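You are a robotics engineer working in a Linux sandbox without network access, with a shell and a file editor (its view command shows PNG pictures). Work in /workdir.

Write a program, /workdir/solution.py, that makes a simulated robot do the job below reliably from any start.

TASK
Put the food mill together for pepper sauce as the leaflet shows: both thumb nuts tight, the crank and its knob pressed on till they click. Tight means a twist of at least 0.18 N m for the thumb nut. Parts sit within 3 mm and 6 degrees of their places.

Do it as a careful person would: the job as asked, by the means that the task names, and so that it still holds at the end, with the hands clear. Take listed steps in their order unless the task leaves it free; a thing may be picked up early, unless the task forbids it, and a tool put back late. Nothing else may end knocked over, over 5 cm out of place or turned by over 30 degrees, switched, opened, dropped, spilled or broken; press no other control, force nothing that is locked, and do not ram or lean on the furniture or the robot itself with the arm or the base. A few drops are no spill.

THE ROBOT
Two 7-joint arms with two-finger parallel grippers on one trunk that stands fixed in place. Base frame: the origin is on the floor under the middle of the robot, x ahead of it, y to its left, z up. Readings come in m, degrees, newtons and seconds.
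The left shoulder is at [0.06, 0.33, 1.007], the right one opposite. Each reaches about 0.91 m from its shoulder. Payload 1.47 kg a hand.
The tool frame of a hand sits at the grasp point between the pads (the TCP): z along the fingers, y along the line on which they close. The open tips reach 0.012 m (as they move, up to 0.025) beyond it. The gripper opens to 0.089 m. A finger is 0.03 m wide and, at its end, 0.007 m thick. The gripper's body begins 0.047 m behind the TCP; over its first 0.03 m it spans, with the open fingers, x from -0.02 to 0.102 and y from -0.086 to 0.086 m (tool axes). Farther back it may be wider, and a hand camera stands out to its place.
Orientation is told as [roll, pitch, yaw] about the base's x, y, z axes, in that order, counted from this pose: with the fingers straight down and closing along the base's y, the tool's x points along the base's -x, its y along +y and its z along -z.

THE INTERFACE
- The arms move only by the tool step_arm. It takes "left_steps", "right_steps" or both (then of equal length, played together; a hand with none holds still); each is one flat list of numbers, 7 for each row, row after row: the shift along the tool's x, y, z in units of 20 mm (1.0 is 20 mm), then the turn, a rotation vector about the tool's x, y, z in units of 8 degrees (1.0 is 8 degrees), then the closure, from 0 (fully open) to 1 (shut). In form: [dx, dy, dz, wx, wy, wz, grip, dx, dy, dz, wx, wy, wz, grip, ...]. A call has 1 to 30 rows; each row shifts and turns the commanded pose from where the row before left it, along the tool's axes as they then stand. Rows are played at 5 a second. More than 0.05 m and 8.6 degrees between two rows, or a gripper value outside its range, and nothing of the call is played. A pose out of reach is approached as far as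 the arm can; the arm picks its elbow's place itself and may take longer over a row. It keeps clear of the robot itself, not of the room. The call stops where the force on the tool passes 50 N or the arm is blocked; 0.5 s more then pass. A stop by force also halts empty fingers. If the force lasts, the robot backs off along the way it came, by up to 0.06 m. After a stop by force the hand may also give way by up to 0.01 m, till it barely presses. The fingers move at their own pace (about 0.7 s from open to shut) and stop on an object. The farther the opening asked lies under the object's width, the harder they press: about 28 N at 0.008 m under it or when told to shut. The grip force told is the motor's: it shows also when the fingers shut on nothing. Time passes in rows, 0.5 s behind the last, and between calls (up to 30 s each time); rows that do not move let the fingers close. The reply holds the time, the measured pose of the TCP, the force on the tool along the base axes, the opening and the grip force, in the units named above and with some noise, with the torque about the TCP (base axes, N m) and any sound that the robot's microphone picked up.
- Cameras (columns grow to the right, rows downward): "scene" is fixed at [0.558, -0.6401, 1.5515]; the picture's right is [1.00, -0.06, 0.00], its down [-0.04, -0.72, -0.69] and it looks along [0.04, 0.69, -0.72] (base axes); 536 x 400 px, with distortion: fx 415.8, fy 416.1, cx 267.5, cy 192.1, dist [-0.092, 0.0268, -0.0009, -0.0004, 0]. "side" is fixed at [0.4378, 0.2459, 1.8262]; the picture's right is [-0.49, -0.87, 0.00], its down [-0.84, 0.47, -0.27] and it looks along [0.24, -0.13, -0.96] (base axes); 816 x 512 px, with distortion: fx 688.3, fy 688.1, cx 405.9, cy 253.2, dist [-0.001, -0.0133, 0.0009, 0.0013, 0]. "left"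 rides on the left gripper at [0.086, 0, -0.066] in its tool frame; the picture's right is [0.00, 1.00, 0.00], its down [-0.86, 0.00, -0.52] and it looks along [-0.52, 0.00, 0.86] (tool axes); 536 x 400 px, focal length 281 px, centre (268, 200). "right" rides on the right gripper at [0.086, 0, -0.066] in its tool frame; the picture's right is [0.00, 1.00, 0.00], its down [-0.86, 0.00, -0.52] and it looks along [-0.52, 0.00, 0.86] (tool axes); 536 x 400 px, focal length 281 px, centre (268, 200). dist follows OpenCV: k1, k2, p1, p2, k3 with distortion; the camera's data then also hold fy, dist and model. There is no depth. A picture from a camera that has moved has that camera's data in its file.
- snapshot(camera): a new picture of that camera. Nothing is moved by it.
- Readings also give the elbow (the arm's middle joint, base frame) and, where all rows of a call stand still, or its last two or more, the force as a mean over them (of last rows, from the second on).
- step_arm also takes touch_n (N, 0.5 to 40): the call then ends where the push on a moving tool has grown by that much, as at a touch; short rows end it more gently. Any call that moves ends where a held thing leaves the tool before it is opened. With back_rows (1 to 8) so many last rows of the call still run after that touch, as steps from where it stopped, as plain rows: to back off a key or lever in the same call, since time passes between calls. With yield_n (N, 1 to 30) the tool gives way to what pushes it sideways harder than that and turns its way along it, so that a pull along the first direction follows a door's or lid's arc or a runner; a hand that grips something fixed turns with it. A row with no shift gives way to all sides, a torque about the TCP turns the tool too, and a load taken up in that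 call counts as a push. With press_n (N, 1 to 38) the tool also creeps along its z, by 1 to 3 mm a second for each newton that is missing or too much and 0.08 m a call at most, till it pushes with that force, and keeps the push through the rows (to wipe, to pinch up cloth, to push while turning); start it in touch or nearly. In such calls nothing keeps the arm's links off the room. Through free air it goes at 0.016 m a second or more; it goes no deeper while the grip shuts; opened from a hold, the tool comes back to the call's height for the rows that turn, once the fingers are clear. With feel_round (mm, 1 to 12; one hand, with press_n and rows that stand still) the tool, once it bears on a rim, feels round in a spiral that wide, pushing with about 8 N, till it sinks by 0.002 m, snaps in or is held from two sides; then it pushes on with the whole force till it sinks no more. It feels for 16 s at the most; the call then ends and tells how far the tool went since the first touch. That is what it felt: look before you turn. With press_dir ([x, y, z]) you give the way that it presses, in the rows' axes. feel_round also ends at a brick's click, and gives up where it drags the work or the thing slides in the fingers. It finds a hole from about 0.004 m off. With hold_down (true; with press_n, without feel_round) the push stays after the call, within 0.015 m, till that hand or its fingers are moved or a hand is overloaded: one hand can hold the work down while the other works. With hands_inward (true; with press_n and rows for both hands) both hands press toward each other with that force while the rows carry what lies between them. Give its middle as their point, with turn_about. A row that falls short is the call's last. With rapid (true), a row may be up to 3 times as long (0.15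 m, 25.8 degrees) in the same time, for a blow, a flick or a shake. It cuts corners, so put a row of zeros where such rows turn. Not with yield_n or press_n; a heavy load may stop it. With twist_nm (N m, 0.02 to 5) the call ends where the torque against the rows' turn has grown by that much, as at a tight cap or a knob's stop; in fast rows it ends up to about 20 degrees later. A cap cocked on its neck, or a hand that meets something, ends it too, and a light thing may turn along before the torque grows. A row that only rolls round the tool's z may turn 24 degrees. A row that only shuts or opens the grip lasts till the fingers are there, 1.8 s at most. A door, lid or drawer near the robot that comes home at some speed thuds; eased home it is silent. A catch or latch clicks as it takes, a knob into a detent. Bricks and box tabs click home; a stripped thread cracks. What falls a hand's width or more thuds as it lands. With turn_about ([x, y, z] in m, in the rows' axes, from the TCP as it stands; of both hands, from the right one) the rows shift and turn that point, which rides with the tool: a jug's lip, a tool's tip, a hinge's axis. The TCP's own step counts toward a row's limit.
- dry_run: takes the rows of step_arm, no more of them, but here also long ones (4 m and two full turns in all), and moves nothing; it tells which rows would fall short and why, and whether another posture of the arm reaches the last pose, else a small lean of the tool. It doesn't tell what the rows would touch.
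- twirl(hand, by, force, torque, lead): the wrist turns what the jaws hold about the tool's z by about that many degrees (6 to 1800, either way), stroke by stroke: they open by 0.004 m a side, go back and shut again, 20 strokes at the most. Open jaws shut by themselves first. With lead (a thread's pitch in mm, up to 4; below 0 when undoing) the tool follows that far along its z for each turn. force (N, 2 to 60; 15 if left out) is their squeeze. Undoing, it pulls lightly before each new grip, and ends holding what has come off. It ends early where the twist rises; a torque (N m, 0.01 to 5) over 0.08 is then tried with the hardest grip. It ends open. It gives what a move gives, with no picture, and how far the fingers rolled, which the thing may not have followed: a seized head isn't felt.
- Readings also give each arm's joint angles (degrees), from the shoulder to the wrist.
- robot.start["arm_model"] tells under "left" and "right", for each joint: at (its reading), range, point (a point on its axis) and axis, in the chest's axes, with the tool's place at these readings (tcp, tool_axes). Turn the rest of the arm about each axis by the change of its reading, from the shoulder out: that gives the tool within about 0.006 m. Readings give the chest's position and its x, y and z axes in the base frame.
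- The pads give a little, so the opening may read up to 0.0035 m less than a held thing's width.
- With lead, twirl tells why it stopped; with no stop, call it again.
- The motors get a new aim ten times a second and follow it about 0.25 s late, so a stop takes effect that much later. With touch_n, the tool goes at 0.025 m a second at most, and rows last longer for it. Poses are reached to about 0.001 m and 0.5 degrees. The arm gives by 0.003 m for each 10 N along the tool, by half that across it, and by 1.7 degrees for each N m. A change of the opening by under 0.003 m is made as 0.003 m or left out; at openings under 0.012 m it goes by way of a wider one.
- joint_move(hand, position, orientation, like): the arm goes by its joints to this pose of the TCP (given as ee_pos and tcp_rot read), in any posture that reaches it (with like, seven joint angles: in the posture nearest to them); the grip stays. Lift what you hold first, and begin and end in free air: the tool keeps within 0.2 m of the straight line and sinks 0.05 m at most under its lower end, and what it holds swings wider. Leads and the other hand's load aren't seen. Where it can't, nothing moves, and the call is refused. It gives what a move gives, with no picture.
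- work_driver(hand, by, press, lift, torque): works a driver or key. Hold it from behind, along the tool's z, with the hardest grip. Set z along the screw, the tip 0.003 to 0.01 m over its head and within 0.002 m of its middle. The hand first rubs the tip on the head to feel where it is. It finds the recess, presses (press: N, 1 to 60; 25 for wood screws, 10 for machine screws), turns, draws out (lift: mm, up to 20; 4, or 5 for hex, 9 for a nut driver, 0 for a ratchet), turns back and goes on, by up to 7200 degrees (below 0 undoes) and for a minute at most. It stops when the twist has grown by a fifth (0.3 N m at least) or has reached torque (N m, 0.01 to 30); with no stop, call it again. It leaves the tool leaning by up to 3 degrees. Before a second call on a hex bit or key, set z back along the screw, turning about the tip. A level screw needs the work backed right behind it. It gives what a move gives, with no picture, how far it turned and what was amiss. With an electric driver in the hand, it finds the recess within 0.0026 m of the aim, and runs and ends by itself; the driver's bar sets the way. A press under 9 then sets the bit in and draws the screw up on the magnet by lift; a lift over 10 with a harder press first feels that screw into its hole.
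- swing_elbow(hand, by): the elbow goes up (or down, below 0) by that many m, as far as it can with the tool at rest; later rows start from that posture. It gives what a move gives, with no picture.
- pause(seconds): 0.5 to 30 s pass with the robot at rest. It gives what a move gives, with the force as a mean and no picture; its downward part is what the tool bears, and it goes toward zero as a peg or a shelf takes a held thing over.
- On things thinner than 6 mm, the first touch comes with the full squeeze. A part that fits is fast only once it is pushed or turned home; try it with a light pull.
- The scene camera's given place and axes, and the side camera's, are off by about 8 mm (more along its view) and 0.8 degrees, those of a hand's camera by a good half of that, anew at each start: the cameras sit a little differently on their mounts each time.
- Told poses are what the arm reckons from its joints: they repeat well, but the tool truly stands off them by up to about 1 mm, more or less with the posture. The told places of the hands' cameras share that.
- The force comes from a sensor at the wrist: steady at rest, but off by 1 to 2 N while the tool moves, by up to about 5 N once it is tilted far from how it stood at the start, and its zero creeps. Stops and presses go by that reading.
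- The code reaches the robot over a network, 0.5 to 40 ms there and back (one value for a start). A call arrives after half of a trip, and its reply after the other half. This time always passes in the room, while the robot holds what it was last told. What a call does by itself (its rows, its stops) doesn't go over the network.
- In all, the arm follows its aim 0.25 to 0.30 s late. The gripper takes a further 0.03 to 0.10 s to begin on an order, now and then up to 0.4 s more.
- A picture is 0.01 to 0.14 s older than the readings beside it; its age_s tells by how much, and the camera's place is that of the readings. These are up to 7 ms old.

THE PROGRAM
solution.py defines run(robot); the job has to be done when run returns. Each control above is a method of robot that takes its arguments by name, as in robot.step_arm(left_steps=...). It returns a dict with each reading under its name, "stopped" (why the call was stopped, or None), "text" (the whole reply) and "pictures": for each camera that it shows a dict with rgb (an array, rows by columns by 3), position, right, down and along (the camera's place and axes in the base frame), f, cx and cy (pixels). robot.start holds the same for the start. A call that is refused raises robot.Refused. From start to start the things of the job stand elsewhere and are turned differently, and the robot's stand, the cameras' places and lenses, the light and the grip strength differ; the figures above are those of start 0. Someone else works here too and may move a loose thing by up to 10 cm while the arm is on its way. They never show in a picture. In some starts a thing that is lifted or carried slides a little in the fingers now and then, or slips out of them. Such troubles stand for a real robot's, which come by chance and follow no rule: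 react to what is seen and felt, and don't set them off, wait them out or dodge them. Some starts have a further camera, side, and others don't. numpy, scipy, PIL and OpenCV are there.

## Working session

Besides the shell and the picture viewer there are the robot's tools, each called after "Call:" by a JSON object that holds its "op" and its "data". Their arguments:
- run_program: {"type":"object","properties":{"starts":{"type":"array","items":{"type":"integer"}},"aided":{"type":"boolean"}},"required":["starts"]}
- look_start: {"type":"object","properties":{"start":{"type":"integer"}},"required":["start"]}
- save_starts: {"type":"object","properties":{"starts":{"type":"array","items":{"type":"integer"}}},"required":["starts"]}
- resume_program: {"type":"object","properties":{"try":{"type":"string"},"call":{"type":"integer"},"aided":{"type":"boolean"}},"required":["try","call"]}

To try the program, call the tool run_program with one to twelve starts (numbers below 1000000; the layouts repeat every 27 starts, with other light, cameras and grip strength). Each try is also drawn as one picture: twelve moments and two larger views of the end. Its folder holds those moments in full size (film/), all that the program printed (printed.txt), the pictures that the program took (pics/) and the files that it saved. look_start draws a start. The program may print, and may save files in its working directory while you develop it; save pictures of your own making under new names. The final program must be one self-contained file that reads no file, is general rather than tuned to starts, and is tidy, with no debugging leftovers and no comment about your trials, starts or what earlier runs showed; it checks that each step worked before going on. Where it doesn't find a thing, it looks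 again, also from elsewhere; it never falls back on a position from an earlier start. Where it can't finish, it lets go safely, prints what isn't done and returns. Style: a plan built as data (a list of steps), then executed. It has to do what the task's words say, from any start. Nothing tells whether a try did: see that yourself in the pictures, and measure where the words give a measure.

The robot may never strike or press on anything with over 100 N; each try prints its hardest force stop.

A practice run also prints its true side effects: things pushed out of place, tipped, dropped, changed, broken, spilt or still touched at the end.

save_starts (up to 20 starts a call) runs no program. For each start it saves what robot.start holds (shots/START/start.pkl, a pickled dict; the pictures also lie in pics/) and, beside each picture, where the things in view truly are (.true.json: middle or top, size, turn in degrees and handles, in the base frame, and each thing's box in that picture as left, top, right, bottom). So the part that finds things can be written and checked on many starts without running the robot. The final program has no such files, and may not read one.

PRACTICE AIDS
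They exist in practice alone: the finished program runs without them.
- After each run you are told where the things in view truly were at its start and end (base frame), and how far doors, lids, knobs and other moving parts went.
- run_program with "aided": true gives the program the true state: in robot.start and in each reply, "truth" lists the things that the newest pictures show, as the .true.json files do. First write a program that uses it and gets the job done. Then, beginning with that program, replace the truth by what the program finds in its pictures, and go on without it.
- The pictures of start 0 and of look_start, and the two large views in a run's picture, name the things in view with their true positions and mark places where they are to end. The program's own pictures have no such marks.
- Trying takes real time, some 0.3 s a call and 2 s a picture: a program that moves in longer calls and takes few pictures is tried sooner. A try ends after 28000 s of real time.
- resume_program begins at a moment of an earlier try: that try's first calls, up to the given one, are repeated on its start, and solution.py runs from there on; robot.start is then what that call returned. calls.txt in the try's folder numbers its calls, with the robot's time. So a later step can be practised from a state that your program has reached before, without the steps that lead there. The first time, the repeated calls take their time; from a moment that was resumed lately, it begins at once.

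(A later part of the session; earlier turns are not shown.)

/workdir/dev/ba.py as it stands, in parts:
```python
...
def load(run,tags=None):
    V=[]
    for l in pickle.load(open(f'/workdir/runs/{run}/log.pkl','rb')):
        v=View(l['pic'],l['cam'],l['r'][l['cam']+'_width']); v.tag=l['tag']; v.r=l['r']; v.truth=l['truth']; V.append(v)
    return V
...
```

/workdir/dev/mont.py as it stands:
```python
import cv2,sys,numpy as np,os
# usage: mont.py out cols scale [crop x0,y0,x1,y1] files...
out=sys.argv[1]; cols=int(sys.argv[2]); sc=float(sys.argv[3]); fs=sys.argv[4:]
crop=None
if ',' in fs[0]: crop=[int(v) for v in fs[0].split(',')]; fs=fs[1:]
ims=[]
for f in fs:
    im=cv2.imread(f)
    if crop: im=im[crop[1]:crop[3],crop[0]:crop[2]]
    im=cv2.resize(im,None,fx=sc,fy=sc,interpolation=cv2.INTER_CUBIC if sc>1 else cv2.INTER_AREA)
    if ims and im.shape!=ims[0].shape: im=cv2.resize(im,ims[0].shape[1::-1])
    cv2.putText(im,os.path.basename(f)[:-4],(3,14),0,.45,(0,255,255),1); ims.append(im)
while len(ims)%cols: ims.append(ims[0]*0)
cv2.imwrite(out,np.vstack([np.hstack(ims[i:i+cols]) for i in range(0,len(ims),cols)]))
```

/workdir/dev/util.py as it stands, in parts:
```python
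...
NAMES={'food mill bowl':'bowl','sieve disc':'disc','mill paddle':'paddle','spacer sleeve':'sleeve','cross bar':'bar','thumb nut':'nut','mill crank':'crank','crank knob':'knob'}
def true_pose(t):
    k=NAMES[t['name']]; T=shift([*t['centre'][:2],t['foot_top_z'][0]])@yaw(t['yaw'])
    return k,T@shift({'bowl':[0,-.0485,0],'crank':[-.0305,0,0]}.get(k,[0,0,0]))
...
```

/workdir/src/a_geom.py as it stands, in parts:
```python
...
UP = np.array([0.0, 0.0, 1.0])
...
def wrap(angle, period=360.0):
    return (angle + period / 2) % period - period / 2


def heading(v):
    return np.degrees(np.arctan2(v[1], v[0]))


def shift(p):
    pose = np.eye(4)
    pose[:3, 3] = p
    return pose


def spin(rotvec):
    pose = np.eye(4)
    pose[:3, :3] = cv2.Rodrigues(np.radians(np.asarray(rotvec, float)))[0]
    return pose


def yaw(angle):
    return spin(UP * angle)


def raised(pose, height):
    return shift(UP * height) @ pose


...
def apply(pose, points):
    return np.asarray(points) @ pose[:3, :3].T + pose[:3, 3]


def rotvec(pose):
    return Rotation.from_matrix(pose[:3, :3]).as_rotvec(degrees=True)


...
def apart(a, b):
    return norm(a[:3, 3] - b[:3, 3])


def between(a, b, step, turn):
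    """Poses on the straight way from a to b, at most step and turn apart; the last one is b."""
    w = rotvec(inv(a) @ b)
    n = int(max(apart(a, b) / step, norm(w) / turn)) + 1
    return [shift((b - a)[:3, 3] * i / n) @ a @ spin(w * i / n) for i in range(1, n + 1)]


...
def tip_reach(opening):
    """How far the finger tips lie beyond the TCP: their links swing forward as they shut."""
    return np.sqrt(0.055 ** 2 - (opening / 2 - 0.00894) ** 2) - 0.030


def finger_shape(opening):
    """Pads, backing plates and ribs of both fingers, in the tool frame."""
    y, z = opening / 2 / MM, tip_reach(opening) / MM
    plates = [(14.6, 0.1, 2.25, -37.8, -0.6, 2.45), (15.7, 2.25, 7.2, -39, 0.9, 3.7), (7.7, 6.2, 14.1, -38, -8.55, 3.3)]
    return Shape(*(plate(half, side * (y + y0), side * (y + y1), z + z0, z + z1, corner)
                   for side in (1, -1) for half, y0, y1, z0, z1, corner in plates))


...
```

```bash
cd /workdir; cat src/b_vision.py; cat dev/util.py; cat dev/base.py; cat dev/kin.py
```

```text
# ---------------------------------------------------------------- seeing

NOMINAL_MOUNT = shift([0.0865, 0, -0.0663]) @ spin([0, -31.14, 0]) @ yaw(90)
EDGE_BINS = 12


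class View:
    """A hand camera's picture, with the tool's pose and the opening at which it was taken."""

    def __init__(self, picture, opening, mount):
        told = shift(picture["position"])
        told[:3, :3] = Rotation.from_matrix(np.transpose([picture[k] for k in ("right", "down", "along")])).as_matrix()
        self.tool = told @ inv(NOMINAL_MOUNT)
        self.camera = self.tool @ mount
        self.opening, self.cover = opening, finger_cover(opening)
        self.focal, self.centre = picture["f"], np.array([picture["cx"], picture["cy"]]) - 0.5
        self.image = cv2.GaussianBlur(np.asarray(picture["rgb"], np.float32), (0, 0), 0.6)
        self.size = np.array(self.image.shape[1::-1])
        self._edge_maps = {}

    def pixels(self, points):
        local = apply(inv(self.camera), points)
        return local[..., :2] / np.maximum(local[..., 2:], 1e-3) * self.focal + self.centre

    def shows(self, points, others=()):
        """Which points lie in the picture, hidden neither by the fingers nor by others (shape, pose)."""
        uv = self.pixels(points)
        seen = np.all((uv > 4) & (uv < self.size - 5), axis=1)
        for shape, pose in others:
            if seen.any():
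                back = inv(pose)
                seen[seen] = ~shape.hides(apply(back, self.camera[:3, 3]), apply(back, points[seen]))
        return seen

    def sample(self, uv):
        uv = uv.astype(np.float32)
        return cv2.remap(self.image, uv[..., 0], uv[..., 1], cv2.INTER_CUBIC, borderMode=cv2.BORDER_REPLICATE)

    def nearest_edges(self, uv, normals, reach):
        """For each pixel: the offset along its normal to the likeliest edge, and that edge's weight (0 to 1)."""
        offsets = np.arange(-reach - 1, reach + 1.01, 0.5)
        line = uv[:, None] + offsets[None, :, None] * normals[:, None]
        sideways = (normals[:, ::-1] * [1, -1])[:, None]
        before, on, after = (self.sample(line + k * sideways) for k in (-1, 0, 1))
        profile = (before + on + after) / 3
        across = norm(profile[:, 2:] - profile[:, :-2], axis=2)
        along = norm(after - before, axis=2)[:, 2:-2] / 2
        a, b, c, offsets = across[:, :-2], across[:, 1:-1], across[:, 2:], offsets[2:-2]
        peak = (b >= a) & (b > c) & (b > 2 * along)
        best = np.argmax(peak * np.sqrt(b) * np.exp(-(offsets / reach) ** 2), 1)
        a, b, c, peak = (x[np.arange(len(best)), best] for x in (a, b, c, peak))
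        fine = peak * 0.25 * (a - c) / np.minimum(a - 2 * b + c, -1e-6)
        return offsets[best] + fine, peak * np.clip((b - 4) / 8, 0, 1)

    def edge_map(self, tolerance):
        """By direction and pixel: how surely an edge of that direction lies within tolerance pixels."""
        if tolerance not in self._edge_maps:
            gx, gy = (cv2.Sobel(self.image, -1, *order, scale=1 / 8) for order in ((1, 0), (0, 1)))
            xx, yy, xy = (gx * gx).sum(2), (gy * gy).sum(2), (gx * gy).sum(2)
            strength = np.sqrt(xx + yy)
            sure = np.clip((strength - 4) / 8, 0, 1) * (strength > 0.7 * cv2.dilate(strength, np.ones((3, 3))))
            direction = np.degrees(np.arctan2(2 * xy, xx - yy)) / 2 + 90
            disc = cv2.getStructuringElement(cv2.MORPH_ELLIPSE, (2 * tolerance + 1,) * 2)
            layers = [sure * (np.abs(wrap(direction - k * 180 / EDGE_BINS, 180)) < 16) for k in range(EDGE_BINS)]
            self._edge_maps[tolerance] = np.stack([cv2.blur(cv2.dilate(x, disc), (3, 3)) for x in layers]).astype(np.float16)
        return self._edge_maps[tolerance]

    def covered(self, things):
        """Mask of the pixels that these things (shape, pose) cover, and of the picture's border."""
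        mask = np.ones(self.image.shape[:2], np.uint8)
        mask[1:-1, 1:-1] = 0
        for shape, pose in things:
            quads = apply(pose, shape.quads)
            in_front = ((quads - self.camera[:3, 3]) @ self.camera[:3, 2]).min(1) > 0.005
            for quad in np.round(self.pixels(quads[in_front])).astype(np.int32):
                cv2.fillConvexPoly(mask, quad, 1)
        return cv2.dilate(mask, np.ones((3, 3))) > 0

    def rate(self, points, directions, offsets, hidden, tolerance):
        """For each offset: the share of the outline, shifted by it, that meets edges of the right direction."""
        edges, scores = self.edge_map(tolerance), np.zeros(len(offsets))
        alive = np.arange(len(offsets))
        for every in (max(len(points) // 12, 1), 1):
            placed = points[::every] + offsets[alive, None]
            uv = self.pixels(placed)
            d = self.pixels(placed + MM * directions[::every]) - uv
            layer = np.round(np.arctan2(d[..., 1], d[..., 0]) * EDGE_BINS / np.pi).astype(int) % EDGE_BINS
            u, v = np.moveaxis(np.clip(np.round(uv), 0, self.size - 1).astype(int), -1, 0)
            scores[alive] = np.where(hidden[v, u], 0.25, edges[layer, v, u]).mean(1, dtype=float)
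            alive = alive[scores[alive] > 0.4]
        return scores

    def colour(self, points):
        """Median colour at these points, as a multiple of the picture's median colour."""
        return np.median(self.sample(self.pixels(points)[None])[0], 0) / np.median(self.image[::8, ::8], (0, 1))


@dataclass
class Match:
    pose: np.ndarray
    quality: float      # share of the visible outline that lies on edges
    shown: float        # share of the outline that is visible


def fit(shape, pose, view, slack, others=(), reaches=(4, 3, 2, 1.5), axes=np.eye(4)):
    """Move a shape from pose until its outline lies on the picture's edges.

    slack is how far it is expected to move: mm along, then degrees about, the x, y and z of axes.
    """
    slack = np.asarray(slack, float)
    free, basis, state, start = slack > 0, axes[:3, :3], np.zeros(6), pose
    stiffness = np.diag(1 / slack[free] ** 2)
    for reach in reaches:
        eye = apply(inv(pose), view.camera[:3, 3])
        points, directions = shape.outline(eye, 3 * norm(eye - shape.middles.mean(0)) / view.focal)
        points, directions = apply(pose, points), directions @ pose[:3, :3].T
        seen = view.shows(points, others)
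        if seen.sum() < 8:
            return Match(pose, 0.0, 0.0)
        points, directions = points[seen], directions[seen]
        uv = view.pixels(points)
        normals = unit(view.pixels(points + 0.1 * MM * directions) - uv)[:, ::-1] * [1, -1]
        gaps, weights = view.nearest_edges(uv, normals, reach)
        moves = [MM * axis for axis in basis.T] + [np.radians(np.cross(axis, points - pose[:3, 3])) for axis in basis.T]
        slopes = np.stack([100 * np.sum((view.pixels(points + move / 100) - uv) * normals, 1) for move in moves], 1)
        slopes, step = slopes[:, free], np.zeros(free.sum())
        for scale in np.geomspace(1.5 * reach, reach / 2.5, 5):
            weighted = slopes.T * weights / (1 + ((gaps - slopes @ step) / scale) ** 2) ** 2
            step = np.linalg.solve(weighted @ slopes + stiffness, weighted @ gaps - stiffness @ state[free])
        state[free] += step
        pose = shift(basis @ state[:3] * MM) @ about(start[:3, 3], spin(basis @ state[3:])) @ start
    return Match(pose, float(np.mean(weights * (np.abs(gaps - slopes @ step) < 1))), float(seen.mean()))


def lattice(*spans):
    """All points of a grid, each axis given as (first, last, step)."""
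    return np.stack(np.meshgrid(*(np.arange(a, b + step / 2, step) for a, b, step in spans)), -1).reshape(-1, len(spans))


def camera_mount(view):
    """Where the camera truly sits on the tool, told by where the fingers show in its picture."""
    fingers = finger_shape(view.opening)
    points, directions = fingers.outline(apply(inv(view.tool), view.camera[:3, 3]), 4 * MM)
    offsets = lattice((-14, 14, 1), (-14, 14, 1), (-27, 27, 1.5)) * MM @ view.camera[:3, :3].T
    scores = view.rate(apply(view.tool, points), directions @ view.tool[:3, :3].T, offsets, view.covered([]), 2)
    matches = [fit(fingers, shift(offsets[i]) @ view.tool, view, (9, 9, 9, 1, 1, 1), reaches=(4, 3, 2, 2, 1.5, 1.5))
               for i in np.argsort(-scores)[:6]]
    best = max(matches, key=lambda match: match.quality)
    return Match(inv(best.pose) @ view.camera, best.quality, best.shown)


def search(shape, rests, places, view, others, count):
    """The likeliest poses of a shape that lies in one of rests (poses at the origin) at one of places."""
    hidden, found = view.covered(others), []
    for rest in rests:
        eye = apply(inv(rest), 5 * UP)
        points, directions = shape.outline(eye, np.ptp(shape.corners, axis=0).max() / 12)
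        scores = view.rate(apply(rest, points), directions @ rest[:3, :3].T, places, hidden, 3)
        found += [(scores[i], shift(places[i]) @ rest) for i in np.argsort(-scores)[:40] if scores[i] > 0.4]
    picked = []
    for _, pose in sorted(found, key=lambda item: -item[0]):
        if len(picked) < count and all(apart(pose, p) > 0.012 or norm(rotvec(inv(p) @ pose)) > 25 for p in picked):
            picked.append(pose)
    return picked
import sys; sys.path.insert(0,'/workdir/dev')
from sol import *
import pickle,glob,time
np.set_printoptions(precision=2,suppress=True,linewidth=170)
NAMES={'food mill bowl':'bowl','sieve disc':'disc','mill paddle':'paddle','spacer sleeve':'sleeve','cross bar':'bar','thumb nut':'nut','mill crank':'crank','crank knob':'knob'}
def true_pose(t):
    k=NAMES[t['name']]; T=shift([*t['centre'][:2],t['foot_top_z'][0]])@yaw(t['yaw'])
    return k,T@shift({'bowl':[0,-.0485,0],'crank':[-.0305,0,0]}.get(k,[0,0,0]))
def six(T): return np.r_[T[:3,3]*1000,rotvec(T)]
def draw(v,things,sc=1,im=None):
    if im is None: im=cv2.resize(np.clip(v.image,0,255).astype(np.uint8)[:,:,::-1],None,fx=sc,fy=sc,interpolation=cv2.INTER_CUBIC)
    for sh,T in things:
        eye=apply(inv(T),v.camera[:3,3]); P,D=sh.outline(eye,4*norm(eye)/v.focal)
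        for p in v.pixels(apply(T,P)): cv2.circle(im,tuple(int(x) for x in np.round(np.clip((p+.5)*sc-.5,-1e4,1e4)*16)),10,(0,255,0),-1,cv2.LINE_AA,4)
    return im
def grid(ims,cols,out='/tmp/a.png'):
    ims=list(ims)
    while len(ims)%cols: ims.append(ims[0]*0)
    cv2.imwrite(out,np.vstack([np.hstack(ims[i:i+cols]) for i in range(0,len(ims),cols)]))
import numpy as np, time, pickle, os, sys
from scipy.spatial.transform import Rotation as Rot
R0=np.diag([-1.,1,-1])
def rpy(r): return Rot.from_euler('xyz',r,degrees=True).as_matrix()@R0
def to_rpy(R): return [float(v) for v in Rot.from_matrix(R@R0).as_euler('xyz',degrees=True)]
def rz(a): return Rot.from_euler('z',a,degrees=True).as_matrix()
def ry(a): return Rot.from_euler('y',a,degrees=True).as_matrix()
def att(az,tilt,roll=0):
    "fingers lean outward toward azimuth az by tilt; camera on the outer side when roll=0"
    return rz(az)@ry(-tilt)@np.diag([1.,-1,-1])@rz(roll)
class H:
    def __init__(s,robot,name,log):
        s.robot=robot; s.n=name; s.r=robot.start; s.sync(); s.g=1-s.r[name+'_width']/.0888 if s.r[name+'_grip_force']<5 else 1; s.g=max(0,s.g); s.log=log
    def sync(s): s.p=s.pos; s.R=s.rot
    @property
    def pos(s): return np.array(s.r[s.n+'_ee_pos'])
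    @property
    def rot(s): return rpy(s.r[s.n+'_tcp_rot'])
    def show(s,tag=''):
        r=s.r;n=s.n
        extra=[l for l in r['text'].split('\n') if not l.startswith(('left_','right_','chest','time_s','left joints','right joints'))]
        print(f"{r['time_s']:.1f}",n[0],tag,np.round(s.pos,4),'err',np.round((s.pos-s.p)*1000,1),np.round(np.degrees(Rot.from_matrix(s.rot@s.R.T).as_rotvec()),1),'F',r[n+'_wrist_force'],'M',r[n+'_moment'],'w',r[n+'_width'],r[n+'_grip_force'],r['stopped'] or '',extra or '')
    def move(s,p=None,R=None,g=None,v=.035,w=8,hold=0,**kw):
        p=s.p if p is None else np.array(p,float); R=s.R if R is None else R
        if g is not None: s.g=g
        rv=Rot.from_matrix(s.R.T@R).as_rotvec()
        n=int(max(np.linalg.norm(p-s.p)/v,np.degrees(np.linalg.norm(rv))/w))+1
        rows=[]
        for i in range(n):
            Ri=s.R@Rot.from_rotvec(rv*i/n).as_matrix()
            rows.append(list(Ri.T@(p-s.p)/n/.02)+list(np.degrees(rv)/n/8)+[s.g])
        rows+=[[0]*6+[s.g]]*hold
        for i in range(0,len(rows),30):
            s.r=s.robot.step_arm(**{s.n+'_steps':[float(x) for r in rows[i:i+30] for x in r]},**kw)
            if s.r['stopped']: break
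        s.p=p; s.R=R
        return s.r
    def jm(s,p,R,like):
        s.r=s.robot.joint_move(hand=s.n,position=[float(x) for x in p],orientation=to_rpy(R),like=like); s.p=np.array(p,float); s.R=R
    def pause(s,t=.5): s.r=s.robot.pause(seconds=t)
    def snap(s,tag='',cam=None):
        r=s.robot.snapshot(camera=cam or s.n); pic=r['pictures'][cam or s.n]
        s.log.append(dict(tag=tag,cam=cam or s.n,pic=dict(pic),r={k:v for k,v in s.r.items() if k not in('pictures','text','truth')},truth=r.get('truth')))
        return r
def tip(w): return -.030+np.sqrt(.055**2-(.035465-(.0888-w)/2)**2)
def gw(w): return float(np.clip(1-w/.0888,0,1))
LIKE=[0,10,0,100,0,60,0]
def azim(h,p): return np.degrees(np.arctan2(p[1]-(.33 if h.n=='left' else -.33),p[0]-.06))
def run(robot):
    log=[]
    try: go(robot,log)
    finally: pickle.dump(log,open('log.pkl','wb'))
import numpy as np, pickle
from scipy.spatial.transform import Rotation as Rot
from scipy.optimize import least_squares
R0=np.diag([-1.,1,-1])
def rpy(r): return Rot.from_euler('xyz',r,degrees=True).as_matrix()@R0
class Arm:
    def __init__(s,start,h):
        m=start['arm_model'][h]; s.m=m
        s.at=np.array(m['at']); s.rng=np.array(m['range']); s.pt=np.array(m['point'])+start['chest position']; s.ax=np.array(m['axis']); s.ax/=np.linalg.norm(s.ax,axis=1)[:,None]
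        s.tcp=np.array(m['tcp'])+start['chest position']; s.R=np.array(m['tool_axes']).T
    def fk(s,q):
        R=np.eye(3); t=np.zeros(3)
        Rs=Rot.from_rotvec(s.ax*np.radians(q-s.at)[:,None]).as_matrix()
        for i in range(7):
            t=t+R@(s.pt[i]-Rs[i]@s.pt[i]); R=R@Rs[i]
        return R@s.tcp+t,R@s.R
    def ik(s,p,R,q0=None):
        q0=s.at if q0 is None else q0
        def f(q):
            a,B=s.fk(q); return np.r_[(a-p)*1000,Rot.from_matrix(B@R.T).as_rotvec()*1000,(q-q0)*1e-3]
        r=least_squares(f,q0,bounds=(s.rng[:,0],s.rng[:,1]),max_nfev=100)
        return r.x,np.linalg.norm(r.fun[:6])
if __name__=='__main__':
    st=pickle.load(open('/workdir/shots/0/start.pkl','rb'))
    A=Arm(st,'left')
    print(np.linalg.norm(np.diff(A.pt,axis=0),axis=1),np.linalg.norm(A.tcp-A.pt[-1]))
    for z in(.75,.85,.9,.95,1.0,1.05):
        for tilt in (0,10,20,30,45):
            for r in np.arange(.6,1,.01):
                q,e=A.ik(np.array([.06+r,.33,z]),rpy([0,-tilt,0]))
                if e>.5: break
            print(z,tilt,round(r-.01,2),end=' | ')
        print()
```

View /workdir/start0/pics/000_side.png

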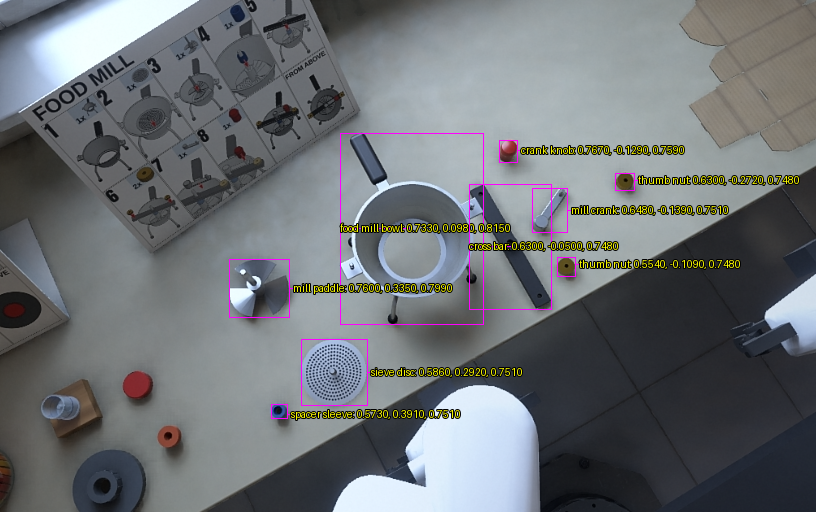

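```bash
cd /workdir; cat dev/e3.py | head -80; ls dev runs; python3 -c "
import pickle,json
st=pickle.load(open('shots/0/start.pkl','rb'))
print(st.keys()); print(st['arm_model'])
"; cat shots/0/pics/*side.true.json | head -c 3500
```

```text
def go(robot,log):
    L=H(robot,'left',log); R=H(robot,'right',log)
    for h,y in((L,.33),(R,-.2)):
        try: h.jm([.58,y,1.03],att(0,25),LIKE)
        except robot.Refused as e: print('REFUSED',h.n,e); return
        h.snap('near'); print(h.r[h.n+'_joint angles'])
        h.move([.72,y-.02 if h is L else y+.04,1.0],att(0,30),hold=1); h.snap('far')
        h.move(g=gw(.03),hold=2); h.snap('far2')
    R.move([.55,-.35,1.03],att(0,20))
    L.move([.66,.11,1.02],att(-20,30),g=0,hold=1); L.snap('mid')
dev:
ba.py
base.py
build.sh
e1.py
e2.py
e3.py
kin.py
m0.py
m1.py
models.py
mont.py
sol.py
t1.py
util.py
vis.py

runs:
003_start0
004_start0
005_start0
006_start0
007_start28
007_start29
007_start30
007_start31
007_start32
007_start33
007_start34
007_start35
007_start36
007_start37
007_start38
007_start39
dict_keys(['stopped', 'text', 'time_s', 'left_ee_pos', 'left_tcp_rot', 'left_wrist_force', 'left_moment', 'left_width', 'left_grip_force', 'left_joint angles', 'left_elbow', 'right_ee_pos', 'right_tcp_rot', 'right_wrist_force', 'right_moment', 'right_width', 'right_grip_force', 'right_joint angles', 'right_elbow', 'chest position', 'chest axes', 'pictures', 'arm_model'])
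{'left': {'at': [85.63, -33.49, -48.79, 116.9, -24.56, 86.76, -136.64], 'range': [[-175.0, 175.0], [-116.0, 118.0], [-175.0, 175.0], [-3.0, 181.0], [-175.0, 175.0], [-95.0, 178.0], [-175.0, 175.0]], 'point': [[0.06, 0.33, 0.0], [0.06, 0.33, 0.0], [0.0477, 0.4912, 0.2444], [0.0893, 0.4654, 0.2634], [0.3626, 0.2512, 0.3156], [0.3626, 0.2512, 0.3156], [0.418, 0.1988, 0.2189]], 'axis': [[0.0, 0.0, -1.0], [0.9971, 0.0763, 0.0], [0.0421, -0.5502, -0.834], [0.609, 0.6758, -0.4151], [-0.7254, 0.6863, 0.0531], [0.6873, 0.7264, -0.0001], [-0.0024, 0.0024, 1.0]], 'slides': [False, False, False, False, False, False, False], 'tcp': [0.4184, 0.1984, 0.0691], 'tool_axes': [[-1.0, 0.0009, -0.0024], [0.0009, 1.0, -0.0024], [0.0024, -0.0024, -1.0]]}, 'right': {'at': [57.17, -23.76, -19.16, 110.56, -7.5, 91.92, -140.76], 'range': [[-175.0, 175.0], [-116.0, 118.0], [-175.0, 175.0], [-3.0, 181.0], [-175.0, 175.0], [-95.0, 178.0], [-175.0, 175.0]], 'point': [[0.06, -0.33, 0.0], [0.06, -0.33, 0.0], [-0.004, -0.4292, 0.2682], [0.0351, -0.4004, 0.2882], [0.3046, -0.1934, 0.3769], [0.3046, -0.1934, 0.3769], [0.3634, -0.1451, 0.28]], 'axis': [[0.0, 0.0, 1.0], [-0.8403, 0.5422, 0.0], [-0.2184, -0.3385, 0.9153], [-0.6308, 0.7646, 0.1323], [0.7739, 0.6324, 0.0349], [-0.6328, 0.7743, 0.0018], [0.0, 0.0023, -1.0]], 'slides': [False, False, False, False, False, False, False], 'tcp': [0.3634, -0.1448, 0.1302], 'tool_axes': [[-1.0, -0.0004, 0.0], [-0.0004, 1.0, 0.0023], [0.0, 0.0023, -1.0]]}}
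{"time_s": 0.0, "things": [{"name": "food mill bowl", "centre": [0.733, 0.098, 0.815], "size": [0.22, 0.271, 0.15], "yaw": -92.0, "tilt": 0, "foot_top_z": [0.74, 0.89], "box": [340, 133, 483, 324]}, {"name": "sieve disc", "centre": [0.586, 0.292, 0.751], "size": [0.102, 0.102, 0.023], "yaw": 176.0, "tilt": 0, "foot_top_z": [0.74, 0.763], "handles": [[0.586, 0.292, 0.753]], "box": [301, 339, 367, 405]}, {"name": "mill paddle", "centre": [0.76, 0.335, 0.799], "size": [0.096, 0.096, 0.118], "yaw": -60.0, "tilt": 0, "foot_top_z": [0.74, 0.858], "handles": [[0.76, 0.335, 0.83]], "box": [229, 259, 289, 317]}, {"name": "spacer sleeve", "centre": [0.573, 0.391, 0.751], "size": [0.021, 0.021, 0.022], "yaw": 155.0, "tilt": 0, "foot_top_z": [0.74, 0.762], "box": [271, 404, 287, 418]}, {"name": "cross bar", "centre": [0.63, -0.05, 0.748], "size": [0.22, 0.026, 0.017], "yaw": -2.0, "tilt": 0, "foot_top_z": [0.74, 0.757], "box": [469, 184, 551, 309]}, {"name": "thumb nut", "centre": [0.554, -0.109, 0.748], "size": [0.027, 0.027, 0.016], "yaw": 179.0, "tilt": 0, "foot_top_z": [0.74, 0.756], "box": [557, 257, 575, 276]}, {"name": "thumb nut", "centre": [0.63, -0.272, 0.748], "size": [0.027, 0.027, 0.016], "yaw": 161.0, "tilt": 0, "foot_top_z": [0.74, 0.756], "box": [615, 173, 634, 190]}, {"name": "mill crank", "centre": [0.648, -0.139, 0.751], "size": [0.084, 0.023, 0.023], "yaw": -65.0, "tilt": 0, "foot_top_z": [0.74, 0.763], "box": [532, 188, 567, 232]}, {"name": "crank knob", "centre": [0.767, -0.129, 0.759], "size": [0.029, 0.029, 0.039], "yaw": -169.0, "tilt": 0, "foot_top_z": [0.74, 0.779], "box": [499, 140, 517, 162]}]}
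```

```bash
cd /workdir; cat > dev/lay.py <<'E'
import json,sys; sys.path.insert(0,'/workdir/dev')
from util import *
def layout(s):
    out={}
    for f in glob.glob(f'/workdir/shots/{s}/pics/*.true.json'):
        for t in json.load(open(f))['things']:
            if t['name'] in NAMES:
                k,T=true_pose(t); out[(k,round(T[0,3],2),round(T[1,3],2))]=(k,T)
    return [out[k] for k in sorted(out)]
if __name__=='__main__':
    for s in range(27):
        print(s,' '.join(f"{k[:2]}{T[0,3]*1000:.0f},{T[1,3]*1000:.0f}"+(f"@{heading(T[:3,0]):.0f}" if k in('bowl','bar','crank') else '') for k,T in layout(s)))
E
python3 dev/lay.py; python3 dev/kin.py
```

```text
0 ba630,-50@-2 bo685,100@-92 cr635,-111@-65 di586,292 kn767,-129 nu554,-109 nu630,-272 pa760,335 sl573,391
1 ba665,-81@-2 bo689,94@-89 cr731,-189@-69 di587,281 kn651,-130 nu624,-204 nu686,-211 pa775,315 sl673,405
2 ba667,-58@2 bo661,100@-91 cr745,-200@-124 di598,289 kn711,-131 nu547,-125 nu633,-171 pa772,312 sl696,413
3 ba640,-64@6 bo694,96@-88 cr610,-146@-90 di570,299 kn707,-168 nu558,-146 nu662,-221 pa763,324 sl666,330
4 ba688,-76@7 bo657,103@-95 cr766,-180@-88 di575,291 kn665,-150 nu540,-79 nu586,-151 pa812,302 sl660,332
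5 ba689,-63@-3 bo673,88@-86 cr647,-176@-81 di612,294 kn823,-173 nu558,-143 nu578,-238 pa746,320 sl686,409
6 ba673,-67@6 bo647,104@-97 cr767,-194@-125 di595,294 kn718,-129 nu578,-246 nu624,-184 pa814,318 sl574,383
7 ba676,-77@6 bo718,109@-88 cr652,-134@-112 di572,298 kn746,-140 nu562,-7 nu678,-242 pa753,319 sl638,411
8 ba711,-79@1 bo643,81@-88 cr639,-171@-72 di588,283 kn722,-188 nu578,-212 nu609,-127 pa770,317 sl681,289
9 ba720,-64@-6 bo686,106@-92 cr660,-188@-81 di595,294 kn734,-158 nu533,-109 nu542,-5 pa750,308 sl641,410
10 ba652,-65@2 bo668,87@-86 cr644,-138@-115 di616,288 kn718,-166 nu559,-244 nu556,-142 pa790,314 sl694,410
11 ba706,-75@6 bo641,94@-89 cr613,-161@-87 di574,326 kn755,-135 nu541,-145 nu687,-189 pa756,324 sl668,396
12 ba698,-76@-7 bo675,94@-93 cr774,-181@-109 di640,287 kn676,-143 nu576,-228 nu683,-203 pa824,288 sl535,363
13 ba655,-68@6 bo646,104@-92 cr641,-180@-107 di572,309 kn824,-65 nu538,-127 nu556,-225 pa771,324 sl665,349
14 ba711,-74@-8 bo703,106@-96 cr739,-194@-87 di576,319 kn686,-172 nu548,-102 nu603,-206 pa748,309 sl742,431
15 ba719,-55@-2 bo646,96@-89 cr661,-111@-92 di579,336 kn825,-153 nu537,-214 nu560,-127 pa732,290 sl694,371
16 ba706,-75@-1 bo641,90@-81 cr641,-132@-74 di576,307 kn815,-172 nu563,-143 nu695,-260 pa757,319 sl690,429
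17 ba700,-56@0 bo696,93@-90 cr651,-176@-94 di594,283 kn730,-143 nu543,-90 nu551,-225 pa760,295 sl749,405
18 ba644,-82@0 bo657,89@-81 cr654,-138@-84 di595,294 kn780,-137 nu547,-131 nu578,-229 pa758,314 sl650,406
19 ba634,-78@-4 bo664,90@-83 cr637,-188@-63 di576,340 kn772,-186 nu569,-169 nu642,-138 pa750,307 sl699,402
20 ba693,-77@2 bo658,104@-86 cr655,-164@-119 di595,294 kn754,-161 nu534,-55 nu565,-169 pa788,292 sl689,299
21 ba634,-72@3 bo681,104@-91 cr654,-177@-82 di584,289 kn748,-150 nu573,-193 nu572,-134 pa743,299 sl782,395
22 ba628,-79@-1 bo730,81@-90 cr620,-158@-96 di571,308 kn751,-143 nu553,-127 nu637,-273 pa752,323 sl625,412
23 ba649,-79@2 bo662,94@-83 cr614,-156@-93 di573,305 kn770,-131 nu560,-128 nu672,-221 pa775,320 sl587,399
24 ba645,-68@-2 bo740,102@-91 cr615,-168@-68 di578,311 kn729,-185 nu536,-144 nu566,-216 pa755,302 sl656,409
25 ba702,-59@0 bo678,90@-85 cr755,-167@-68 di570,287 kn704,-127 nu561,-160 nu614,-182 pa757,314 sl650,310
26 ba629,-67@-1 bo671,103@-96 cr631,-116@-81 di595,294 kn754,-173 nu546,-125 nu697,-218 pa790,335 sl600,401
[0.         0.29303257 0.05250905 0.3511401  0.         0.12314954] 0.1498010680869801
0.75 0 0.72 | 0.75 10 0.76 | 0.75 20 0.8 | 0.75 30 0.83 | 0.75 45 0.62 | 
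0.85 0 0.71 | 0.85 10 0.76 | 0.85 20 0.8 | 0.85 30 0.83 | 0.85 45 0.6 | 
0.9 0 0.7 | 0.9 10 0.75 | 0.9 20 0.79 | 0.9 30 0.83 | 0.9 45 0.87 | 
0.95 0 0.69 | 0.95 10 0.74 | 0.95 20 0.78 | 0.95 30 0.82 | 0.95 45 0.87 | 
1.0 0 0.67 | 1.0 10 0.72 | 1.0 20 0.77 | 1.0 30 0.81 | 1.0 45 0.86 | 
1.05 0 0.65 | 1.05 10 0.7 | 1.05 20 0.75 | 1.05 30 0.79 | 1.05 45 0.85 | 
```

```bash
cd /workdir
cat > dev/x.py <<'E'
import sys; sys.path.insert(0,'/workdir/dev')
from util import *
FLIP=np.diag([-1.,1,-1,1])
def att(az,tilt): return yaw(az)@spin([0,-tilt,0])@np.diag([1.,-1,-1,1])
LOG=[]
class X:
    def __init__(s,robot,side):
        s.robot,s.side=robot,side; s.read(robot.start); s.g=1. if s.r[side+'_grip_force']>5 else max(0,1-s.w/.0888)
        s.shoulder=np.array([.06,.33 if side=='left' else -.33,1.007])
    def read(s,r):
        s.r=r; n=s.side; T=shift(r[n+'_ee_pos']); T[:3,:3]=Rotation.from_euler('xyz',r[n+'_tcp_rot'],degrees=True).as_matrix(); s.pose=T@FLIP
        s.w=r[n+'_width']; s.F=np.array(r[n+'_wrist_force']); s.M=np.array(r[n+'_moment'])
    def show(s,tag='',goal=None):
        r=s.r;n=s.side
        extra=[l for l in r['text'].split('\n') if not l.startswith(('left_','right_','chest','time_s','left joints','right joints'))]
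        e='' if goal is None else f"err {np.round((s.pose-goal)[:3,3]*1000,1)} {np.round(rotvec(s.pose@inv(goal)),1)}"
        print(f"{r['time_s']:.1f}",n[0],tag,np.round(s.pose[:3,3]*1000,1),e,'F',s.F,'M',r[n+'_moment'],'w',s.w,r[n+'_grip_force'],r['stopped'] or '',extra or '')
    def play(s,poses,hold=0,**kw):
        rows=[];a=s.pose
        for p in poses:
            d=inv(a)@p; rows.append([*(d[:3,3]/.02),*(rotvec(d)/8),s.g]); a=p
        rows+=[[0]*6+[s.g]]*hold
        for i in range(0,len(rows),30):
            s.read(s.robot.step_arm(**{s.side+'_steps':[float(x) for r in rows[i:i+30] for x in r]},**kw))
            if s.r['stopped'] or 'out of reach' in s.r['text']:
                if not kw: s.show('!!')
                break
    def move(s,goal,step=.035,turn=8,hold=0,**kw): s.play(between(s.pose,goal,step,turn),hold,**kw)
    def fine(s,goal,step=.035):
        s.move(goal,step)
        for i in range(3):
            if apart(s.pose,goal)<.0005 and norm(rotvec(inv(goal)@s.pose))<.4: break
            s.move(goal)
    def grip(s,w): s.g=float(np.clip(1-w/.0888,0,1)); s.play([],1)
    def jm(s,T,like=[0,10,0,100,0,60,0]):
        s.read(s.robot.joint_move(hand=s.side,position=[float(x) for x in T[:3,3]],orientation=[float(x) for x in Rotation.from_matrix((T@FLIP)[:3,:3]).as_euler('xyz',degrees=True)],**({'like':like} if like else {})))
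    def pause(s,t=.5): s.read(s.robot.pause(seconds=t))
    def snap(s,tag='',cam=None):
        r=s.robot.snapshot(camera=cam or s.side); pic=r['pictures'][cam or s.side]
        LOG.append(dict(tag=tag,cam=cam or s.side,pic=dict(pic),r={k:v for k,v in s.r.items() if k not in('pictures','text','truth')},truth=r.get('truth')))
        return r
    def truth(s,kind,tag='',cam=None,show=False):
        ts=[t for t in s.snap(tag,cam)['truth'] if NAMES.get(t['name'])==kind]
        if show: print('   ',tag,[(t['centre'],t['foot_top_z'],t['yaw'],t['tilt'],{k:v for k,v in t.items() if k not in('name','centre','foot_top_z','yaw','tilt','size','box','handles')}) for t in ts])
        return [true_pose(t)[1] for t in ts]
    def radial(s,p): return heading(p-s.shoulder)
    def stretch(s,T):
        a=apply(inv(T),s.shoulder); return np.hypot(a[2]+.2468,np.hypot(a[0],a[1])-.076)
def grasp(p,az,tilt,width,low,back=.008):
    "pad point `back` behind the tips lies on the vertical through p; lowest finger point at p.z+low"
    A=att(az,tilt); F=finger_shape(width).corners
    T=shift(p)@A@shift([0,0,back-tip_reach(width)])
    return raised(T,p[2]+low-apply(T,F)[:,2].min())
def runner(go):
    def run(robot):
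        try: go(robot)
        finally: pickle.dump(LOG,open('log.pkl','wb'))
    return run
E
cat > solution.py <<'E'
import sys; sys.path.insert(0,'/workdir/dev')
from x import *
def go(robot):
    L,R=X(robot,'left'),X(robot,'right')
    W={}
    for t in robot.start['truth']:
        if t['name'] in NAMES: k,T=true_pose(t); W[k]=T
    sc=robot.start['pictures']['scene']
    c=np.array(sc['position'])+.45*np.array(sc['along']); r,d,a=(np.array(sc[k]) for k in('right','down','along'))
    for x,y in ((-d,-a),(-a,d)):
        T=shift(c+.14*r); T[:3,:3]=Rotation.from_matrix(np.c_[x,y,r]).as_matrix()
        try: R.jm(T,None); R.snap('body','scene')
        except robot.Refused as e: print(e)
    R.jm(shift([.5,-.35,1.03])@att(0,10)); L.jm(shift([.58,.33,1.03])@att(0,0))
    rows=[]
    for i in range(30): rows+=[.25,0,0,0,0,0,0]
    print(robot.dry_run(left_steps=[0,0,6.5,0,0,0,0]+rows[7:]))
    B=W['bowl']
    for kind,width,low,seat in(('disc',.010,.006,.060),('paddle',.010,.090,.0627),('sleeve',.021,.005,.1087)):
        p=W[kind][:3,3]; az=L.radial(p); tilt=15
        G=grasp(p,az,tilt,width,low); L.g=1-(width+.02)/.0888
        L.move(raised(G,1.0-G[2,3])); L.move(raised(G,.05)); P=L.truth(kind,'pre')[0]; G=grasp(P[:3,3],az,tilt,width,low)
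        L.fine(raised(G,.04)); L.fine(G,.015); L.show('at',G); L.grip(0); L.show('grip',G); hold=inv(L.pose)@P
        L.move(raised(G,.2)); L.truth(kind,'held',show=True)
        turn=L.radial(B[:3,3])-az
        if kind=='paddle': turn=wrap(heading(B[:3,0])-heading(P[:3,0]))
        S=shift(B[:3,3]+UP*seat)@yaw(turn+heading(P[:3,0]))@inv(hold)
        L.move(raised(S,.2-seat)); L.truth(kind,'over',show=True)
        L.fine(raised(S,{'disc':.03,'paddle':.03,'sleeve':.08}[kind])); L.truth(kind,'above',show=True)
        L.move(raised(S,-.005),.004,touch_n=4); L.show('down',S); L.truth(kind,'down',show=True)
        L.grip(width+.02); L.show('open',S); L.move(raised(L.pose,1.0-L.pose[2,3])); L.truth(kind,'after',show=True)
    L.truth('bowl',show=True)
run=runner(go)
E
```

```text
(no output)
```

Call:
{"op": "run_program", "data": {"starts": [11], "aided": true}}

```text
start 11: the program ran to its end; ended at 83 s after 76 calls; force stops 0; side effects: none; picture: runs/008_start11/film.png
truly, at the start (base frame, m): food mill bowl middle [0.689, 0.095, 0.815], turned -89.0 degrees; sieve disc middle [0.574, 0.326, 0.751], turned 171.0 degrees; mill paddle middle [0.756, 0.324, 0.799], turned -71.0 degrees; spacer sleeve middle [0.668, 0.396, 0.751], turned -175.0 degrees; cross bar middle [0.706, -0.075, 0.748], turned 6.0 degrees; thumb nut middle [0.541, -0.145, 0.748], turned 171.0 degrees; thumb nut middle [0.687, -0.189, 0.748], turned -152.0 degrees; mill crank middle [0.615, -0.191, 0.751], turned -87.0 degrees; crank knob middle [0.755, -0.135, 0.759], turned 168.0 degrees
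truly, at the end (base frame, m): food mill bowl middle [0.689, 0.095, 0.815], turned -89.0 degrees; sieve disc middle [0.641, 0.094, 0.811], turned 148.0 degrees; mill paddle middle [0.641, 0.095, 0.861], turned -89.0 degrees; spacer sleeve middle [0.642, 0.095, 0.858], turned 157.0 degrees; cross bar middle [0.706, -0.075, 0.748], turned 6.0 degrees; thumb nut middle [0.541, -0.145, 0.748], turned 171.0 degrees; thumb nut middle [0.687, -0.189, 0.748], turned -152.0 degrees; mill crank middle [0.615, -0.191, 0.751], turned -87.0 degrees; crank knob middle [0.755, -0.135, 0.759], turned 168.0 degrees; gift box left inner wall middle [0.649, -0.479, 0.741], turned to -0.0 degrees (shut 90.0, open 0.0); gift box left front ear middle [0.57, -0.551, 0.741], turned to -0.0 degrees (shut 90.0, open 0.0); gift box left wall top middle [0.649, -0.51, 0.741], turned to -0.0 degrees (shut 90.0, open 0.0); gift box left outer wall middle [0.649, -0.541, 0.741], turned to -0.0 degrees (shut 90.0, open 0.0); gift box left back ear middle [0.727, -0.551, 0.741], turned to 0.0 degrees (shut 90.0, open 0.0); gift box front wall middle [0.569, -0.661, 0.741], turned to 0.0 degrees (shut 90.0, open 0.0); leaflet middle [1.012, 0.247, 0.873], turned -82.0 degrees
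truly, parts that move: gift box left inner wall turns from 90 (shut) to 0 (open) degrees: -0 at the start, -0 to -0 on the way, -0 at the end; gift box left front ear turns from 90 (shut) to 0 (open) degrees: -0 at the start, -0 to -0 on the way, -0 at the end; gift box left wall top turns from 90 (shut) to 0 (open) degrees: -0 at the start, -0 to -0 on the way, -0 at the end; gift box left outer wall turns from 90 (shut) to 0 (open) degrees: -0 at the start, -0 to -0 on the way, -0 at the end; gift box left back ear turns from 90 (shut) to 0 (open) degrees: 0 at the start, 0 to 0 on the way, 0 at the end; gift box front wall turns from 90 (shut) to 0 (open) degrees: 0 at the start, 0 to 0 on the way, 0 at the end
0.3 -0.3  0.2] [ 0.2  0.4 -0. ] F [ 0.   0.1 -0.1] M [-0.02, -0.01, -0.01] w 0.03 0.0  
    after [([0.641, 0.094, 0.811], [0.8, 0.823], 148.0, 0, {})]
45.0 l at [751.7 323.6 858.2] err [ 0.1 -0.4  0.2] [0.1 0.1 0. ] F [ 0.5  0.2 -0.2] M [-0.03, 0.05, -0.01] w 0.03 0.0  
46.1 l grip [751.7 323.5 857.9] err [ 0.1 -0.5 -0.1] [0.1 0.2 0. ] F [ 0.5 -0.1 -0.4] M [-0.03, 0.05, -0.01] w 0.0096 27.4  
    held [([0.755, 0.325, 0.998], [0.938, 1.057], -71.0, 1, {})]
    over [([0.64, 0.094, 1.001], [0.941, 1.06], -89.0, 0, {})]
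    above [([0.64, 0.094, 0.891], [0.832, 0.951], -89.0, 0, {})]
56.5 l down [636.3  95.9 919.9] err [ 0.   0.9 -0.7] [-0.2 -0.  -0.1] F [ 0.8  0.4 -0.3] M [-0.1, 0.0, -0.05] w 0.0096 27.9 stopped in row 9 (left hand): the force on the tool changed by as much as was asked; the commanded pose now lies on the row's line, as far along as the tool got ["stopped in row 9 (left hand): the force on the tool changed by as much as was asked; the commanded pose now lies on the row's line, as far along as the tool got"]
    down [([0.641, 0.095, 0.861], [0.802, 0.92], -89.0, 0, {})]
57.5 l open [636.3  95.9 919.9] err [ 0.   0.9 -0.7] [-0.2 -0.  -0.1] F [ 0.6  0.7 -0.2] M [-0.12, 0.08, -0.04] w 0.03 0.0  
    after [([0.641, 0.095, 0.861], [0.802, 0.92], -89.0, 0, {})]
67.1 l at [663.6 395.5 773.4] err [-0.  -0.   0.3] [ 0.  -0.3  0.1] F [ 0.4  0.3 -0.2] M [-0.04, 0.04, -0.01] w 0.0413 0.1  
68.3 l grip [663.6 395.9 773.2] err [-0.   0.4  0.1] [-0.1 -0.2  0.2] F [ 0.4  0.5 -0.2] M [-0.07, 0.05, -0.01] w 0.0208 27.6  
    held [([0.668, 0.397, 0.951], [0.94, 0.962], -175.0, 0, {})]
    over [([0.642, 0.095, 0.951], [0.94, 0.962], 157.0, 0, {})]
    above [([0.642, 0.095, 0.939], [0.928, 0.95], 157.0, 0, {})]
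80.8 l down [637.5  95.8 880.1] err [ 0.9 -0.4 -1.8] [0.1 0.1 0.1] F [0.8 0.2 0.8] M [-0.03, 0.12, -0.03] w 0.0208 27.8 stopped in row 22 (left hand): the force on the tool changed by as much as was asked; the commanded pose now lies on the row's line, as far along as the tool got ["stopped in row 22 (left hand): the force on the tool changed by as much as was asked; the commanded pose now lies on the row's line, as far along as the tool got"]
    down [([0.642, 0.095, 0.858], [0.847, 0.869], 157.0, 0, {})]
82.0 l open [637.5  95.8 880. ] err [ 0.9 -0.4 -1.9] [0.1 0.1 0.1] F [0.8 0.1 0.3] M [-0.02, 0.12, -0.02] w 0.0408 0.0  
    after [([0.642, 0.095, 0.858], [0.847, 0.869], 157.0, 0, {})]
     [([0.689, 0.095, 0.815], [0.74, 0.89], -89.0, 0, {})]
```

```bash
cd /workdir; head -c 2500 runs/008_start11/printed.txt; ls runs/008_start11 runs/008_start11/pics | head -30; tail -3 runs/008_start11/calls.txt | cut -c1-200; python3 dev/mont.py /tmp/a.png 2 1.5 $(ls runs/008_start11/pics/*scene.png | tail -2)
```

```text
{'stopped': None, 'text': 'every row is in reach', 'every row is in reach': '', 'truth': [{'name': 'food mill bowl', 'centre': [0.689, 0.095, 0.815], 'size': [0.22, 0.271, 0.15], 'yaw': -89.0, 'tilt': 0, 'foot_top_z': [0.74, 0.89]}, {'name': 'sieve disc', 'centre': [0.574, 0.326, 0.751], 'size': [0.102, 0.102, 0.023], 'yaw': 171.0, 'tilt': 0, 'foot_top_z': [0.74, 0.763], 'handles': [[0.574, 0.326, 0.753]]}, {'name': 'mill paddle', 'centre': [0.756, 0.324, 0.799], 'size': [0.096, 0.096, 0.118], 'yaw': -71.0, 'tilt': 0, 'foot_top_z': [0.74, 0.858], 'handles': [[0.757, 0.324, 0.83]]}, {'name': 'spacer sleeve', 'centre': [0.668, 0.396, 0.751], 'size': [0.021, 0.021, 0.022], 'yaw': -175.0, 'tilt': 0, 'foot_top_z': [0.74, 0.762]}, {'name': 'cross bar', 'centre': [0.706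, -0.075, 0.748], 'size': [0.22, 0.026, 0.017], 'yaw': 6.0, 'tilt': 0, 'foot_top_z': [0.74, 0.757]}, {'name': 'thumb nut', 'centre': [0.541, -0.145, 0.748], 'size': [0.027, 0.027, 0.016], 'yaw': 171.0, 'tilt': 0, 'foot_top_z': [0.74, 0.756]}, {'name': 'thumb nut', 'centre': [0.687, -0.189, 0.748], 'size': [0.027, 0.027, 0.016], 'yaw': -152.0, 'tilt': 0, 'foot_top_z': [0.74, 0.756]}, {'name': 'mill crank', 'centre': [0.615, -0.191, 0.751], 'size': [0.084, 0.023, 0.023], 'yaw': -87.0, 'tilt': 0, 'foot_top_z': [0.74, 0.763]}, {'name': 'crank knob', 'centre': [0.755, -0.135, 0.759], 'size': [0.029, 0.029, 0.039], 'yaw': 168.0, 'tilt': 0, 'foot_top_z': [0.74, 0.779]}, {'name': 'gift box left inner wall', 'centre': [0.649, -0.479, 0.741], 'handles': [[0.649, -0.458, 0.741]], 'moves': 'turns', 'axis': [1.0, 0.0, 0.0], 'pivot': [0.649, -0.508, 0.741], 'now': -0.0, 'shut_open': [90.0, 0.0]}, {'name': 'rubber bung', 'centre': [0.618, 0.549, 0.753], 'size': [0.031, 0.031, 0.026], 'yaw': 180.0, 'tilt': 0, 'foot_top_z': [0.74, 0.766]}, {'name': 'gift box left front ear', 'centre': [0.57, -0.551, 0.741], 'handles': [[0.574, -0.534, 0.741]], 'moves': 'turns', 'axis': [1.0, 0.0, 0.0], 'pivot': [0.568, -0.573, 0.741], 'now': -0.0, 'shut_open': [90.0, 0.0]}, {'name': 'gift box left wall top', 'centre': [0.649, -0.51, 0.741], 'moves': 'turns', 'axis': [1.0, 0.0, 0.0], 'pivot': [0.649, -0.512, 0.741], 'now': -0.0, 'shut_open': [90.0, 0.0]}, {'name': 'gift box left outer wall', 'centre': [0.649, -0.541, 0.741], 'moves': 'turns', 'axis': [1.0, 0.0, 0.0], 'pivot': [0.649, -0.57, 0.741], 'now': -0.0, 'shut_open': [90.0, 0.0]}, {'name': 'airlock cap', 'centre': [0.713, 0.564, 0.748], 'size': [0.041, 0.041, 0.016], 'yaw': 1runs/008_start11:
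calls.txt
film
film.png
log.pkl
pics
printed.txt
solution.py

runs/008_start11/pics:
000_left.json
000_left.png
000_right.json
000_right.png
000_scene.json
000_scene.png
000_side.json
000_side.png
003_scene.json
003_scene.png
005_scene.json
005_scene.png
012_left.json
012_left.png
021_left.json
021_left.png
024_left.json
024_left.png
028_left.json
028_left.png
74 83.3 s step_arm
75 83.3 s snapshot
76 83.3 s snapshot
```

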